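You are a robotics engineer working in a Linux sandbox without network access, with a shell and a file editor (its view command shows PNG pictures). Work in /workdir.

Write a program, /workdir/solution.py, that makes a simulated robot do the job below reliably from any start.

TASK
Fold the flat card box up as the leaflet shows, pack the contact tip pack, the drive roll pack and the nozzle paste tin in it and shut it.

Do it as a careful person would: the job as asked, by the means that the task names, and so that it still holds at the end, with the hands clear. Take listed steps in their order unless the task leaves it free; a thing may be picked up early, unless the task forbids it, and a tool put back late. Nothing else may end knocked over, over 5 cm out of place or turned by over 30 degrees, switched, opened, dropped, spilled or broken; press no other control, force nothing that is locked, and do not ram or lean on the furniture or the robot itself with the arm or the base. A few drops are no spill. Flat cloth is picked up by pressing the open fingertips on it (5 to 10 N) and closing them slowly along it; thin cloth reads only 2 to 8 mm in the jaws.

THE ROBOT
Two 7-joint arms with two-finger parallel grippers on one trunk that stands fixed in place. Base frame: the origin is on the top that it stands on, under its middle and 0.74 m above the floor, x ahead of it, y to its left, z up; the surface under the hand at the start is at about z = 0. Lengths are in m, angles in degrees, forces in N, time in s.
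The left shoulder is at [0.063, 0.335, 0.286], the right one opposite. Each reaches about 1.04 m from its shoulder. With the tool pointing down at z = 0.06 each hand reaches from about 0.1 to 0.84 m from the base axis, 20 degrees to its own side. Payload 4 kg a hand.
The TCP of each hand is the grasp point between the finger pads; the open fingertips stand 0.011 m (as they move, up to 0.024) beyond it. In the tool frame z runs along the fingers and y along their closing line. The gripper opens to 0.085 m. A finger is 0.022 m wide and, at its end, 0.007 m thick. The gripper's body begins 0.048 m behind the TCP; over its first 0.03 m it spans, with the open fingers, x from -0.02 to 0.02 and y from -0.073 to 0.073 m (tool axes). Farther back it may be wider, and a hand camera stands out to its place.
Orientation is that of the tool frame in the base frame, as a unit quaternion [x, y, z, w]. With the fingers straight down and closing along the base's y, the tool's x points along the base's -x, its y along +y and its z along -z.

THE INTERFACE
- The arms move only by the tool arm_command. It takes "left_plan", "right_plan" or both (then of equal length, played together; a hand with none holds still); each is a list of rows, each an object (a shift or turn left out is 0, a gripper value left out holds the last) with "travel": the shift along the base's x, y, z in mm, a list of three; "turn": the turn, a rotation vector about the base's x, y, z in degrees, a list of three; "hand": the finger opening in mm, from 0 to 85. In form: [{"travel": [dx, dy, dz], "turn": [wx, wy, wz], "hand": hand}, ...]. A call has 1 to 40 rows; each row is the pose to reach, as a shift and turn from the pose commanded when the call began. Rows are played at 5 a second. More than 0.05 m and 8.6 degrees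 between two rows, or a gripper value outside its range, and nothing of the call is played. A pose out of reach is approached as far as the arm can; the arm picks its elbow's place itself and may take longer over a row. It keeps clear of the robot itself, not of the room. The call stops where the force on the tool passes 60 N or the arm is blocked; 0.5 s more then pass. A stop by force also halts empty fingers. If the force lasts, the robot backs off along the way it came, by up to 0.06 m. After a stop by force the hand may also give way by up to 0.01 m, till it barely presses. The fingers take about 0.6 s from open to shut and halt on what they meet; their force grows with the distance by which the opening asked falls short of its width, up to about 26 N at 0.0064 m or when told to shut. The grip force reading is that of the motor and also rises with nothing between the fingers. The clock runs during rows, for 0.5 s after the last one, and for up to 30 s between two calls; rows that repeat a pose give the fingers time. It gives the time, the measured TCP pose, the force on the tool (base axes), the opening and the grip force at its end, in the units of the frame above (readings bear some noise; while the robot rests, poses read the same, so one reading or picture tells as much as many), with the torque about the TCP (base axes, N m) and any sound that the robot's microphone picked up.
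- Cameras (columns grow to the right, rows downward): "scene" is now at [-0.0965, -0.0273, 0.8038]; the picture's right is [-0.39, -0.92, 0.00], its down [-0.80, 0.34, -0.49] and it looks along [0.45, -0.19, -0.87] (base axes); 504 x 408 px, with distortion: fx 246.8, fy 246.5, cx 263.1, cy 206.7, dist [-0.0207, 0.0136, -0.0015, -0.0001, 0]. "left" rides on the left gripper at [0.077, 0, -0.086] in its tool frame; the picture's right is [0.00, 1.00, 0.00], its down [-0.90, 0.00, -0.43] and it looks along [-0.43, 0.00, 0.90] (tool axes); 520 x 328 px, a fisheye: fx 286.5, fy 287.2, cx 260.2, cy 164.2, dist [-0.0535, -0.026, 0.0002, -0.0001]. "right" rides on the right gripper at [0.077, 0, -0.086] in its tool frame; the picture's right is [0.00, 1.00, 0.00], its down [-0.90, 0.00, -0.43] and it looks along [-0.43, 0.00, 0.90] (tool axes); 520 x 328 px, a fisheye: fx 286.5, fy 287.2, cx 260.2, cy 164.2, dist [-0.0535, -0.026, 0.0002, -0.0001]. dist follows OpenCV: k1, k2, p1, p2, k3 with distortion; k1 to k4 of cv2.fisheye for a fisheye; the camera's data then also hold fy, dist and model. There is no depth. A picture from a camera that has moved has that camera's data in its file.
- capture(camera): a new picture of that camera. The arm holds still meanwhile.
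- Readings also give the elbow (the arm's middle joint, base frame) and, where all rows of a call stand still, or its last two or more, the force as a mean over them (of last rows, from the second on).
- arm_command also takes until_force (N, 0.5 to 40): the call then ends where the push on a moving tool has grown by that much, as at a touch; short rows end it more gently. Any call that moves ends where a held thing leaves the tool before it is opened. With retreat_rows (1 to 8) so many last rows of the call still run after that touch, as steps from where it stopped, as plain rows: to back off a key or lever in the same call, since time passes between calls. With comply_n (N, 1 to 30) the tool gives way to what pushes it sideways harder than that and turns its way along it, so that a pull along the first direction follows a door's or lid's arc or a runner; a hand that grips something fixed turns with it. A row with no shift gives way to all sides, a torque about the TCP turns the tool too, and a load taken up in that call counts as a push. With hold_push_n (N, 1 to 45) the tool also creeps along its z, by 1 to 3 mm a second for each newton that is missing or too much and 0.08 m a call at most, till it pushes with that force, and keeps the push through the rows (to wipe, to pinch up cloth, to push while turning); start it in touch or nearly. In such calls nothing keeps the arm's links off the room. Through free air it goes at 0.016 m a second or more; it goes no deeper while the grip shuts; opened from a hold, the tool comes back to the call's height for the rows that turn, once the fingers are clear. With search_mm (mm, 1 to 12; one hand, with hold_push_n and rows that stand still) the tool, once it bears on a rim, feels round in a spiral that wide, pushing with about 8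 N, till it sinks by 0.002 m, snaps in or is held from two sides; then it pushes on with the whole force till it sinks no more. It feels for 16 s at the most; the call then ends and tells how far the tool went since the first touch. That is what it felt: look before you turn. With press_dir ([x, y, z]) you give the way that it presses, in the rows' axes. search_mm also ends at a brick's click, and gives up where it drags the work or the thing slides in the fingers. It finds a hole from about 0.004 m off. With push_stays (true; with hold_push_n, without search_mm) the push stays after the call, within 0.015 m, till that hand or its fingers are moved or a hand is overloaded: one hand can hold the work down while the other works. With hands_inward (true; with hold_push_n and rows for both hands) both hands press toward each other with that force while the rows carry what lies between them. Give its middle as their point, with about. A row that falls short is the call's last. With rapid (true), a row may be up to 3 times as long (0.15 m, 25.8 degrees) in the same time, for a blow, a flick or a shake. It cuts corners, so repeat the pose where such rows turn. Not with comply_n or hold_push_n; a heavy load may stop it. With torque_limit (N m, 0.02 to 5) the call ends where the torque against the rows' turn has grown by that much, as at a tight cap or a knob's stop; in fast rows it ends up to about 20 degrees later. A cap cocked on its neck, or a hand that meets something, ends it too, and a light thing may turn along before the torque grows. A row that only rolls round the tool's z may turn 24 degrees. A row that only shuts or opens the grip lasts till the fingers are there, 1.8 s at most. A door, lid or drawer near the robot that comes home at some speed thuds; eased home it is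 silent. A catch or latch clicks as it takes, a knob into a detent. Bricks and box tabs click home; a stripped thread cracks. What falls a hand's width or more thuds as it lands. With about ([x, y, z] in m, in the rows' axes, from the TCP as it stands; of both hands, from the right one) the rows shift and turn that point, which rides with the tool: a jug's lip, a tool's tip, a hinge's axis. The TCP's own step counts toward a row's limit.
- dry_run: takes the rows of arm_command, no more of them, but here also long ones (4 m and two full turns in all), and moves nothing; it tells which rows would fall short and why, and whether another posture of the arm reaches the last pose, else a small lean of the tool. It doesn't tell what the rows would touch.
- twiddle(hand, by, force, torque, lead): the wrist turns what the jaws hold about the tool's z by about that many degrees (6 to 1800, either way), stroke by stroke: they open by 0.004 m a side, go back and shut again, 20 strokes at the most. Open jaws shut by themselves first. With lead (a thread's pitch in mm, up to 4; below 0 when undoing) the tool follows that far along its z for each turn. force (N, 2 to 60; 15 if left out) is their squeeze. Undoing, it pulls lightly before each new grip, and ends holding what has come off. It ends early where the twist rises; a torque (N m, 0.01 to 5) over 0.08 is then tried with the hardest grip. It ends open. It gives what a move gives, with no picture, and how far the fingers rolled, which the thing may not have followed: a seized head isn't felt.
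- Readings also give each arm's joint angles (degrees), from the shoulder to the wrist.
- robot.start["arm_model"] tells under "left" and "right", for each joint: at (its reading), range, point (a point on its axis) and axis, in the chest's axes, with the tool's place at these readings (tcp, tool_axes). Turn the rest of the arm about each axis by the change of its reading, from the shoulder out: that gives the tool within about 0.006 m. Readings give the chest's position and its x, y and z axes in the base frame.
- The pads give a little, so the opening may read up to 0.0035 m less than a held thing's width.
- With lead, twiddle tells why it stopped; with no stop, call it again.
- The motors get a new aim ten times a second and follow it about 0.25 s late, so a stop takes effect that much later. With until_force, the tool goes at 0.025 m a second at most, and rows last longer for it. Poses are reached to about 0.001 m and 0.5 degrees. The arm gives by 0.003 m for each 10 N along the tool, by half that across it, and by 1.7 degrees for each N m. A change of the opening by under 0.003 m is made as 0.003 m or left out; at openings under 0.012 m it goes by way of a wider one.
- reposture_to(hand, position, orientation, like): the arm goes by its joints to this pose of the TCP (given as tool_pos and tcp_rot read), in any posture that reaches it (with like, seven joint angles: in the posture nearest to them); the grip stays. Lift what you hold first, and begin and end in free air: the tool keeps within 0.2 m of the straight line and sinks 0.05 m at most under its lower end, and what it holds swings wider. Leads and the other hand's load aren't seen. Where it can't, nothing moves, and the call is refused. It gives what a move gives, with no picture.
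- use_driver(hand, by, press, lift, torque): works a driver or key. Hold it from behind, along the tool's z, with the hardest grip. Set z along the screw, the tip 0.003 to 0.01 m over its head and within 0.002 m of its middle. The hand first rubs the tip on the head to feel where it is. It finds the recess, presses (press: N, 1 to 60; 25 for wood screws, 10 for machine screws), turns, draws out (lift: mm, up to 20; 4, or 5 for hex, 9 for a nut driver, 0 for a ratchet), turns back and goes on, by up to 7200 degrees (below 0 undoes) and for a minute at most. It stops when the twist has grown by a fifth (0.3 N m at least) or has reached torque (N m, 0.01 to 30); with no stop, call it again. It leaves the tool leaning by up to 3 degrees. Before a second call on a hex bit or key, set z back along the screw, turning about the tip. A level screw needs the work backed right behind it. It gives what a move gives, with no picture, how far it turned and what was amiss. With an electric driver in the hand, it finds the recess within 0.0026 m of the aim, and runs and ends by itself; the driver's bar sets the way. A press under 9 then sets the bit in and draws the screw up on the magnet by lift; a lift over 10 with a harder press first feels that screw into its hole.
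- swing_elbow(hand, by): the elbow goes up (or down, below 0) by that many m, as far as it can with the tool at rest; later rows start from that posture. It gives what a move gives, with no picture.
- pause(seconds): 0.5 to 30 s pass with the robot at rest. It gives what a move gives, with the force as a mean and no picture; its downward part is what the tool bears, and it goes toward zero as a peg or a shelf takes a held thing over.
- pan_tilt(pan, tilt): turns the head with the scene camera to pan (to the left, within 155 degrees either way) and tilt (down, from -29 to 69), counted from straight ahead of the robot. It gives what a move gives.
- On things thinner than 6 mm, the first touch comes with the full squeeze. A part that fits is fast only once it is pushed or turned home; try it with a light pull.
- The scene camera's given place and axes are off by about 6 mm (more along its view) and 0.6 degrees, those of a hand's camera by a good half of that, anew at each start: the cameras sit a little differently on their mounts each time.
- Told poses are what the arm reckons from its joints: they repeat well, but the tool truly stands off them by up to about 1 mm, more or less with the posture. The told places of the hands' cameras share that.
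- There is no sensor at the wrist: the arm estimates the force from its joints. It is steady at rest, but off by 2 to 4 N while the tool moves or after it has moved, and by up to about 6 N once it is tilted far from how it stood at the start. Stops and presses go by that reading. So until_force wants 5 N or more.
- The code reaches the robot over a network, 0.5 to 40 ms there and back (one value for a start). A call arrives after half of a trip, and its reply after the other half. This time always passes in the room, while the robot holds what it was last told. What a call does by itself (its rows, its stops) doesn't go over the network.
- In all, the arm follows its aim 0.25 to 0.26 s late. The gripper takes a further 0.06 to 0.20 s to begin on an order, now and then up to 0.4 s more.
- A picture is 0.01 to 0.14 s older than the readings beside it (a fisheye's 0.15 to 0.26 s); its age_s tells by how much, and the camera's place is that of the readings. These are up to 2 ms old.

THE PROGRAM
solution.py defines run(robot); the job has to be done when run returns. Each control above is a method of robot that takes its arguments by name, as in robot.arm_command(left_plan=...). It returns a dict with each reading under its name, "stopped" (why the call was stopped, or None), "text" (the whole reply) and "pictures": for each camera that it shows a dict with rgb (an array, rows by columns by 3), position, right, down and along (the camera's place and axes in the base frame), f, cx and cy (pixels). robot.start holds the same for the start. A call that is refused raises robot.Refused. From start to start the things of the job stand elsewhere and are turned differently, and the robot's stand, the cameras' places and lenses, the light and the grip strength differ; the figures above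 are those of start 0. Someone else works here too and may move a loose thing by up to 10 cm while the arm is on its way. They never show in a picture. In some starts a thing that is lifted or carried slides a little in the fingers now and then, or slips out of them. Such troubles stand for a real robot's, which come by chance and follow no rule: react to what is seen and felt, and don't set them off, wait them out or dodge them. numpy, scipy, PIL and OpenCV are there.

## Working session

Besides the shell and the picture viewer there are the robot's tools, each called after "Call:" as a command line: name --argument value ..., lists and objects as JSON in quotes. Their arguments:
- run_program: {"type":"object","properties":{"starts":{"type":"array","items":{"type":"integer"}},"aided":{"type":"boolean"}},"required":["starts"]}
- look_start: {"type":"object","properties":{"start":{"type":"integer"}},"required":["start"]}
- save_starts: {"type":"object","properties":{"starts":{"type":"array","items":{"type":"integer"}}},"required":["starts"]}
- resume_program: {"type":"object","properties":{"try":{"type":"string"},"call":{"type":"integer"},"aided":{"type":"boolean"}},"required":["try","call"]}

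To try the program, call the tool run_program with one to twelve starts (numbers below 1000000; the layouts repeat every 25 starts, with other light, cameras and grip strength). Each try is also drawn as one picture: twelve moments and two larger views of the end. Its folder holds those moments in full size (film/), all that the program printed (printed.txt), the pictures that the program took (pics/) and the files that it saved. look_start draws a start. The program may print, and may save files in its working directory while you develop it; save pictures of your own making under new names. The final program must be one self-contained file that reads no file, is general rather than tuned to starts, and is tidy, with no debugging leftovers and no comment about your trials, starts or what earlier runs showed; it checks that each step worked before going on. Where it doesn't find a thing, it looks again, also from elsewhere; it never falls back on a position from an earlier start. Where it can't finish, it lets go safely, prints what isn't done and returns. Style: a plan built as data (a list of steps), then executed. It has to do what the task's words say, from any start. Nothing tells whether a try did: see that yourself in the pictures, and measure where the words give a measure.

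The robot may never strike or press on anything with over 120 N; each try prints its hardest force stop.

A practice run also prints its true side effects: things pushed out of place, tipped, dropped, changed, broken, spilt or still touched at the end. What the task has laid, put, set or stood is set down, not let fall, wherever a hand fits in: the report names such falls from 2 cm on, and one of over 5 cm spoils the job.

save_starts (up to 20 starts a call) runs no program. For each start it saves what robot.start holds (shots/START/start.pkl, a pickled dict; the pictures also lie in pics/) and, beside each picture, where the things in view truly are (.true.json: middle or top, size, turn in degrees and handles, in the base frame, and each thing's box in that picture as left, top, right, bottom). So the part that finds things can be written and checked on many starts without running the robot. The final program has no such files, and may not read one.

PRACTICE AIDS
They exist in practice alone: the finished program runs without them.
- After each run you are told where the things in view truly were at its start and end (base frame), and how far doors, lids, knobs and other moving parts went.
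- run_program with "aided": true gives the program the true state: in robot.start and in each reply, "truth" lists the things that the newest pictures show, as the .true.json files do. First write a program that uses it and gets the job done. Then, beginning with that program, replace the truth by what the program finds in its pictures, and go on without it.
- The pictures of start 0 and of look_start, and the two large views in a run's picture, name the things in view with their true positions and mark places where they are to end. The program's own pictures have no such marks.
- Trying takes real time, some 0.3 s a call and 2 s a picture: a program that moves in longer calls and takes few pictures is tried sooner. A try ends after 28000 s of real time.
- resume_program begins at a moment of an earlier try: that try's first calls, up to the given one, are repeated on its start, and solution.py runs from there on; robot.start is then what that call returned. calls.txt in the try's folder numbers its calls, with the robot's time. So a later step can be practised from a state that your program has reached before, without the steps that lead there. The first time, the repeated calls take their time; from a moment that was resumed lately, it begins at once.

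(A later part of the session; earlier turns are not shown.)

```bash
cd /workdir && wc -l src/* dev/*.py
```

```text
   139 src/a_geometry.py
   103 src/b_arm.py
   140 src/c_world.py
   317 src/d_plan.py
   161 src/e_rig.py
   208 src/f1_view.py
   193 src/f2_outline.py
   173 src/f3_eyes.py
   328 src/g_ops.py
   167 src/h_cell.py
   355 src/i_steps.py
    61 dev/aided.py
   117 dev/base.py
   117 dev/base_old.py
    27 dev/cam.py
     7 dev/cl.py
    27 dev/close1.py
    19 dev/colors.py
    91 dev/debug.py
    14 dev/e.py
    18 dev/fitk.py
    13 dev/full.py
     2 dev/g.py
    29 dev/kin.py
    12 dev/kin0.py
    67 dev/lib0.py
    43 dev/load.py
   141 dev/mock.py
    15 dev/mosaic.py
    10 dev/near.py
    36 dev/ops.py
   113 dev/proto.py
     8 dev/sheet.py
     8 dev/sub.py
    19 dev/t_gap.py
    14 dev/t_go.py
    23 dev/t_item.py
    13 dev/t_mask.py
    11 dev/t_path.py
    22 dev/t_rect.py
    20 dev/t_ref.py
    19 dev/t_scatter.py
    14 dev/t_start.py
    17 dev/t_survey.py
    16 dev/t_tint.py
    49 dev/t_track.py
  3516 total
```

```bash
cd /workdir && cat src/g_ops.py
```

```text
# ---------------------------------------------------------------- ways to work on the box

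def crease_frame(name, slide=0):
    """On the table under a crease of the flat blank, with x toward the panel's free edge."""
    panel = PANELS[name]
    along = np.cross(Z, panel.out)
    return pose(panel.hinge * vec(1, 1, 0) + slide * along, np.column_stack([panel.out, along, Z]))


def tip_extent(axes, direction):
    """Half the extent of the shut fingertips in a direction."""
    return 11 * abs(axes[:, 0] @ direction) + 7 * abs(axes[:, 1] @ direction)


def stances(camera_sides, leans=(0, -12, 12, -24, 24)):
    """Hand axes for work on a crease along y, each with its cost."""
    return [(upright(side, Y, lean), abs(lean) / 160) for side in camera_sides for lean in leans]


def raised_blocks(states):
    """The blocks of all panels that stand off the table in any of the states."""
    blocks = {frame.round().tobytes(): (frame, half) for angles in states for frame, half in panel_blocks(angles) if frame[2, 2] < 0.99}
    return list(blocks.values())


def clear_ways(ways, poses, blocks, margin):
    """Those of the ways whose poses [way, pose, 4, 4] keep the hand clear of the blocks."""
    balls, room = hand_balls(poses, np.array([[way.opening] for way in ways], float)), np.full(len(ways), np.inf)
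    for block in blocks:
        room = np.minimum(room, (block_distance(balls, *block) - HAND_BALLS[:, 3]).min((1, 2)))
    return [way for way, clear in zip(ways, room > margin) if clear]


def holding_ways(xs, ys, states, leans=(12, 26, 40)):
    """Ways to press the card down with shut fingers, clear of the panels in all of the states."""
    ways = []
    for lean, bearing, spin in product(leans, range(0, 360, 45), range(0, 360, 90)):
        axes = upright(turn(Z, bearing + spin) @ X, turn(Z, bearing) @ X, lean)
        for x, y in product(xs, ys):
            down = pose([x, y, CARD + tip_extent(axes, Z)], axes)
            ways.append(Way(np.array([shifted(down, 75 * Z), down]), cost=lean / 300))
    poses = np.array([[shifted(way.poses[1], rise * Z) for rise in (0, 30)] for way in ways])
    return clear_ways(ways, poses, raised_blocks(states), 5)


def viewing_ways(point, nearest):
    """Ways to aim a hand's camera at a point from well above."""
    ways = []
    for (lean, bearing), spin, distance in product(
            [(0, 0), *product((20, 40, 60), range(0, 360, 45))], range(0, 360, 30), (nearest, nearest + 120)):
        axes = upright(turn(Z, spin) @ X, turn(Z, bearing) @ X, lean)
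        sight = axes @ LENS_AXIS
        place = point - distance * sight - axes @ LENS_PLACE
        if place[2] > 130:
            ways.append(Way(pose(place, axes)[None], 85, 1 + sight[2] + (distance - nearest) / 900))
    return ways


def lifting_ways(name, length, slides, keys, opening=0):
    ways = []
    for slide, (axes, cost) in product(slides, stances((Y, -Y))):
        frame = crease_frame(name, slide)
        poses = [frame @ pose([out, 0, up], turn(Y, sum(lean)) @ axes) for out, up, *lean in [(length + 14, 80), (length + 14, 3)] + keys]
        ways.append(Way(np.array(poses), opening, cost + abs(slide) / 600, {"frame": frame, "axes": axes}))
    return ways


class Stroke:
    """Poses of the working hand in the plane across a crease."""

    def __init__(self, way, box):
        self.frame, self.axes = box @ way.detail["frame"], way.detail["axes"]
        self.out = self.frame[:3, 0]

    def at(self, out, up, opening=0, lean=0):
        """The back of the inner finger is `out` from the crease and its tip `up`; the wrist leans outward."""
        tilt = turn(Y, lean)
        axes = tilt @ self.axes
        place = vec(out, 0, up + tip_extent(self.axes, Z)) + (tip_extent(self.axes, X) + opening / 2) * tilt[:, 0] + tip_retreat(opening) * axes[:, 2]
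        return self.frame @ pose(place, axes), opening


class PadStroke(Stroke):
    """The same for the pad of the outer finger; the hand leans so that the inner finger clears flat card."""

    def at(self, out, up, opening=70, lean=5):
        cosine, sine = cos_sin(lean)
        return super().at(out - (7 + opening) * cosine, up + (14 + opening) * sine, opening, lean)


def arc(stroke, centre, radius, angles):
    cosine, sine = cos_sin(angles)
    return [stroke.at(out, up) for out, up in zip(centre[0] + radius * cosine, centre[1] + radius * sine)]


def tip_up(rig, hand, stroke, edge, length, angle):
    """Lifts a flat panel by friction on its edge, so that it stays raised far enough for a finger to get under it."""
    rig.move(hand, stroke.at(edge + 7, 8))
    table = rig.bear(hand, stroke.at(edge + 7, 0)[0], -4 * Z, 6)
    stroke.frame = shifted(stroke.frame, table[:3, 3] - stroke.at(edge + 7, 0)[0][:3, 3])
    rig.move(hand, rig.loaded(hand, stroke.at(edge + 1, 0)[0], -2 * stroke.out - 2 * Z), step=4)
    caught = rig.bear(hand, stroke.at(edge, 0)[0], -15 * stroke.out - 3 * Z, 9)
    off = (caught - stroke.at(edge, 0)[0])[:3, 3] @ stroke.out
    log('   catch off',round(off,1),rig.force(hand)@stroke.frame[:3,:3], 'table',round(stroke.frame[2,3],1))
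    angles, crease = angle * np.linspace(0, 1, 18) ** 1.3, (edge - length + min(off, -1.5), 0)
    radials = [cosine * stroke.out + sine * Z for cosine, sine in zip(*cos_sin(angles))]
    rig.move(hand, *[rig.loaded(hand, point, -np.interp(a, (20, 55), (15, 10)) * radial)
                     for (point, _), a, radial in zip(arc(stroke, crease, length, angles), angles, radials)], step=14)
    lag = rig.lag(hand, radials[-1])
    log('   top lag',round(lag,1),round(rig.force(hand)@radials[-1],1))
    rig.move(hand, *arc(stroke, crease, length + vec(3, 8, 10), angle * vec(.9, .65, .4)), step=14)
    if lag < 0:
        raise Trouble("the finger slipped off the card's edge")
    stroke.frame = shifted(stroke.frame, min(off, -1.5) * stroke.out)


def fold_over(rig, hand, stroke, length, angle, dwell):
    """Sweeps a panel that stands ajar far past upright and holds it there, so that it springs back to upright."""
    def on_face(a):
        cosine, sine = cos_sin(a)
        return stroke.at((length - 14) * cosine + 1.5 * sine, 1.5 + (length - 14) * sine - 1.5 * cosine)

    rig.move(hand, stroke.at(length + 9, 25), stroke.at(length + 7, 2.5), step=15)
    rig.move(hand, *arc(stroke, (0, -11), length - 1.5, np.arange(18, 86, 8)), *map(on_face, np.linspace(92, angle, 8)), step=8)
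    rig.insist(hand)
    rig.wait(dwell)
    log('   overfold',rig.force(hand),(rig.measured(hand)-on_face(angle)[0])[:3,3]@stroke.frame[:3,:3])
    rig.move(hand, *map(on_face, np.linspace(angle, 80, 5)[1:]), stroke.at(22, 32), stroke.at(22, 80))


def ear_ways(sx, sy):
    """The shut fingers sweep an ear in by its foot; then they open and squeeze it flat against the side."""
    ways = []
    for side, (outward, endward, cost) in product((Y, -Y), ((18, 0, 0), (18, 12, .03), (18, 24, .12), (24, -8, .15))):
        def at(out, along, up, lean=2):
            axes = turn(Y, lean) @ upright(side, sx * sy * Y, endward)
            return crease_frame(("side", sx)) @ pose([out, sx * sy * (EAR_Y + along), up + 11 * abs(axes[2, 0])], axes)

        def sweep(angle, opening=0):
            (cosine, sine), late = cos_sin(angle), np.clip((angle - 35) / 30, 0, 1)
            radius = 46 - 4 * late
            return at(9 - radius * sine - 7 * late + opening / 2, 12.5 + radius * cosine, 11 + 13 * late,
                      outward + (2 - outward) * late), opening

        shut = (at(-2, -34, 26), 0)
        moves = [
            [(at(74, 42, 75, outward), 0), at(54, 42, 12, outward)],
            [sweep(angle) for angle in range(-39, 66, 13)],
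            [sweep(65, opening) for opening in (14, 28, 42, 56, 64, 64)],
            [sweep(80, 64), sweep(90, 64), at(-8, 2, 25)] + [(at(out, along, 26), opening) for out, along, opening in (
                (-14, -4, 52), (-15, -12, 48), (-14, -20, 42), (-10, -27, 30), (-6, -32, 16))] + [shut, shut, shut],
            [(at(-2, -34, 26), 36), at(-2, -34, 26), at(-8, -36, 36), *[at(-21, -36, 36)] * 4, at(-8, -36, 50), at(-2, -36, 85)]]
        keys = [moves[0][0][0], moves[0][1], sweep(45)[0], sweep(90, 64)[0], shut[0], moves[-1][-1]]
        ways.append(Way(np.array(keys), 40, cost, {"moves": moves}))
    return ways


def carried(frame, waypoints):
    return [(frame @ point[0], point[1]) if isinstance(point, tuple) else frame @ point for point in waypoints]


def fold_ear(rig, hand, way, box):
    for k, waypoints in enumerate(way.detail["moves"]):
        rig.move(hand, *carried(box, waypoints), step=30 if k == 0 else 12)


def pinching_ways(walls):
    """Ways to take hold of a raised wall from above."""
    ways = []
    for name, slide, (axes, cost) in product(walls, (0, -25, 25), stances((Y, -Y), (0, -15, 15, -30, 30))):
        grip = crease_frame(name, slide) @ pose([-3.5 * (name == "front"), 0, 24 + tip_extent(axes, Z)], axes)
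        ways.append(Way(np.array([shifted(grip, 62 * Z), grip]), 45, cost + abs(slide) / 500))
    return ways


ROLL_OVER = [(20, 80), (-12, 86), (-20, 86, 14, 4), (-28, 83, 30, 8), (-34, 79, 44, 12), (-38, 74, 58, 15), (-38, 74, 58, 15),
             (-43, 60, 58, 15), (-49, 52, 58, 15), (-51, 45, 50, 12), (-49, 36, 45, 6), (-45, 28, 43), (-41, 21, 42, -7),
             (-37, 16, 39, -12), (-31, 15, 33, -13), (-27, 15, 29, -13)]
SQUEEZE = [(-25, 16, 26, -12), (-23, 16, 22, -11), (-21, 17, 20, -8), (-18, 18, 15, -4), (-15.5, 20, 10, 0)]


def roll_front(rig, hand, stroke):
    """Stands the front wall up, rolls its inner half over the ears and pinches it till both tabs click into the floor."""
    def astride(up, opening):
        return stroke.at(-10.5 - opening / 2, up, opening)

    rig.move(hand, stroke.at(118, 6), stroke.at(103, 6), *arc(stroke, (0, -20), 96, np.arange(20, 66, 5)), step=8)
    rig.move(hand, *[stroke.at(*point) for point in ROLL_OVER], step=8)
    rig.move(hand, *[(stroke.at(*point)[0], 0) for point in SQUEEZE], step=8)
    for opening in (7, 5, 8):
        rig.move(hand, *[astride(20, opening)] * 4, astride(11, opening), astride(11, opening), step=3)
        log('   lock', opening, round(rig.opening(hand), 1), rig.force(hand), rig.heard)
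        if rig.heard.count("click") >= 2:
            break
        rig.move(hand, *[astride(14, 15)] * 2, astride(20, 15))
    rig.move(hand, *[astride(14, 30)] * 2, astride(85, 30))


def lid_point(back, lid, radius):
    """Where a point of the lid is, out from the back wall's crease and up, for the angles of the two creases."""
    return WALL_HEIGHT * np.array(cos_sin(back)) + radius * np.array(cos_sin(back + lid))


def under_flap(back, lid, flap):
    """The same for a fingertip whose pad bears on the flap's edge."""
    return np.maximum(lid_point(back, lid, FLAP_Y - LID_Y) + TUCK * np.array(cos_sin(back + lid + flap)) - (2, 21), 5)


def raise_back(rig, hand, pad):
    """Scoops the lid up by its raised flap, takes hold of that, stands the back wall upright by it and lays the lid down."""
    def held(back, lid, longer=0, higher=0):
        return pad.at(*lid_point(back, lid, FLAP_Y - LID_Y + longer) + (0, 22 + higher), 0, 0)[0]

    edge = FLAP_Y + TUCK - WALL_Y
    rig.move(hand, *[pad.at(edge + 9, 70, 70, 8)] * 2, pad.at(edge + 9, 5, 70, 8), step=20)
    path = np.vstack([np.linspace(first, last, 6) for first, last in (
        ((0, 0, 28, 70), (0, 8, 38, 70)), ((0, 12, 38, 70), (1, 32, 36, 70)), ((2, 35, 36, 62), (9, 48, 30, 16)))])
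    rig.move(hand, *[pad.at(*under_flap(*angles), opening, 8) for *angles, opening in path],
             *[pad.at(*under_flap(9, 48, 30) - (2, 0), 0, 4)] * 4, step=12)
    rig.move(hand, *[held(*angles) for angles in np.linspace((14, 56), (90, 22), 10)], held(90, 22, 1), held(90, 22, 1))
    if rig.opening(hand) < 1.2:
        raise Trouble("the fingers missed the lid's flap")
    rig.move(hand, *[held(*angles, -1) for angles in np.linspace((80, 22), (30, 15), 7)],
             *[held(*angles, 0, 5) for angles in np.linspace((25, 12), (0, 0), 5)])
    rig.move(hand, *[pad.at(edge - 4, 60, 70, 0)] * 3, pad.at(edge, 140, 70, 0))


def on_lid(rise, radius):
    """A point of the lid's outer face, out from the back wall's crease and up, as the lid is pushed over."""
    back = np.interp(rise, (16, 50, 85, 110, 128), (7, 27, 50, 72, 90))
    return lid_point(back, rise - back, radius) + CARD / 2 * np.array(cos_sin(rise - 90))


PUSH_OVER = ([on_lid(rise, FLAP_Y - LID_Y + 1.5) - (0, 27) for rise in range(16, 90, 8)]
             + [on_lid(*step) for step in ((95, 118), (102, 112), (108, 95), (114, 78), (120, 62), (128, 56), (136, 52), (144, 52))])
ON_LEDGE, OFF_LEDGE = (-5.6, 58.5, 0, 24), [(6, 64, 0, 24), (22, 80, 0, 16), (24, 86, 0, 8)]
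TUCK_IN = [(out, up, 0, 8) for out, up in ((10, 84), (2, 76), (-6, 68), (-11, 63), (-13, 61), (-13, 61))]


def pushing_ways():
    ways = []
    for axes, cost in stances((X, -X), (0, -14, 14, -26, 26)):
        way = Way(None, 0, cost, {"frame": crease_frame("back"), "axes": axes})
        keys = [(215, 110), (212, 20), PUSH_OVER[4], PUSH_OVER[10], PUSH_OVER[-1], on_lid(180, 52)]
        ways.append(replace(way, poses=np.array([Stroke(way, np.eye(4)).at(*key)[0] for key in keys])))
    return ways


def tucking_ways():
    """Ways to rest the fingertips on the double front wall, from where they can go on to tuck the flap in."""
    ways = []
    for axes, cost in stances((X,), (0, -12, 12, -22, 22)):
        way = Way(None, 0, cost, {"frame": crease_frame("front"), "axes": axes})
        keys = [(-5.6, 104, 0, 24), ON_LEDGE, OFF_LEDGE[-1], TUCK_IN[-1]]
        ways.append(replace(way, poses=np.array([Stroke(way, np.eye(4)).at(*key)[0] for key in keys])))
    return ways


def shut_lid(rig, hand, stroke, tuck):
    """One hand pushes the lid over and down while the other holds the tray and then guides the flap in."""
    def press(rises, force=0):
        rig.move(hand, *[rig.loaded(hand, stroke.at(*on_lid(rise, 52))[0], -force * Z) for rise in rises])

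    holder = OTHER[hand]
    rig.move(hand, stroke.at(212, 20), *[stroke.at(*point) for point in PUSH_OVER], step=12)
    rig.move(holder, *[tuck.at(*point) for point in OFF_LEDGE], step=10)
    press((148, 153))
    rig.move(holder, *[tuck.at(*point) for point in TUCK_IN], step=6)
    peek('tucked')
    press(range(156, 172, 3), 3)
    peek('in')
    rig.move(holder, tuck.at(0, 62, 0, 8), tuck.at(30, 75, 0, 12))
    peek('let go')
    press((173, 176, 178, 180, 180), 4)
    peek('home')
    rig.wait(5)


def grasp(lean, height):
    """The pose of a hand that holds an item across its width, in the item's frame."""
    axes = upright(X, X, lean)
    return pose(vec(0, 0, height + 11 * abs(axes[2, 0])) + 8 * axes[:, 2] * vec(1, 1, 0), axes)


class PackingJob(Job):
    """Takes an item from where it lies to one of some places, given in the box frame with their costs."""
    LEANS = (0, -12, 12, -24, 24)

    def __init__(self, name, places, shape, scene):
        item, rise = ITEMS[name], 80 * Z
        self.room = replace(scene, items={other: frame for other, frame in scene.items.items() if other != name})

        def ways(frames, yaws, opening):
            frames = [(frame @ flat_pose(0, 0, yaw), cost) for (frame, cost), yaw in product(frames, yaws)]
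            return [Way(np.array([shifted(frame @ grasp(lean, 3), rise), frame @ grasp(lean, 3)]), opening, cost + abs(lean) / 100,
                        {"lean": lean, "item": frame}) for (frame, cost), lean in product(frames, self.LEANS)]

        picks = [way for spare, cost in ((24, 0), (12, 0.2)) for way in ways(
            [(scene.items[name], cost)], range(0, 360, 30 if item.round else 180), item.size[1] + spare)]
        places = ways(places, (0, 180), item.size[1] + 8)
        self.picks = {hand: rate(hand, picks, np.eye(4), self.room) for hand in HANDS}
        super().__init__(clear_ways(places, np.array([way.poses for way in places]), raised_blocks([shape]), -3), [], [shape],
                         hands=tuple(hand for hand in HANDS if self.picks[hand]))

    def choose(self, box, scene):
        best, blocks = Choice(), [(box @ frame, half) for frame, half in raised_blocks([scene.angles])]
        for hand in self.hands:
            picks = clear_ways(self.picks[hand], np.array([way.poses for way in self.picks[hand]]), blocks, 0)
            for place, pick in product(rate(hand, self.works, box, self.room), picks):
                merit = min(place.merit, pick.merit + 0.4) + 0.1 * pick.merit
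                if place.detail["lean"] == pick.detail["lean"] and merit > best.merit:
                    best = Choice(replace(pick, detail={**pick.detail, "place": place}), None, merit)
        return best


def slide_by_wall(rig, hand, grip, start, goal):
    rig.move(hand, shifted(start @ grip, 62 * Z), start @ grip)
    rig.grip(hand, 0)
    rig.move(hand, *[between(start, goal, share) @ grip for share in np.linspace(0, 1, 13)[1:]], step=15)
    rig.grip(hand, 30)
    rig.nudge(hand, 62 * Z)


def drag_flat(rig, hand, grip, start, goal):
    rig.move(hand, shifted(start @ grip, 6 * Z))
    rig.bear(hand, start @ grip, -16 * Z, 12)
    rig.nudge(hand, (goal - start)[:3, 3], step=8)
    rig.nudge(hand, 80 * Z)
```

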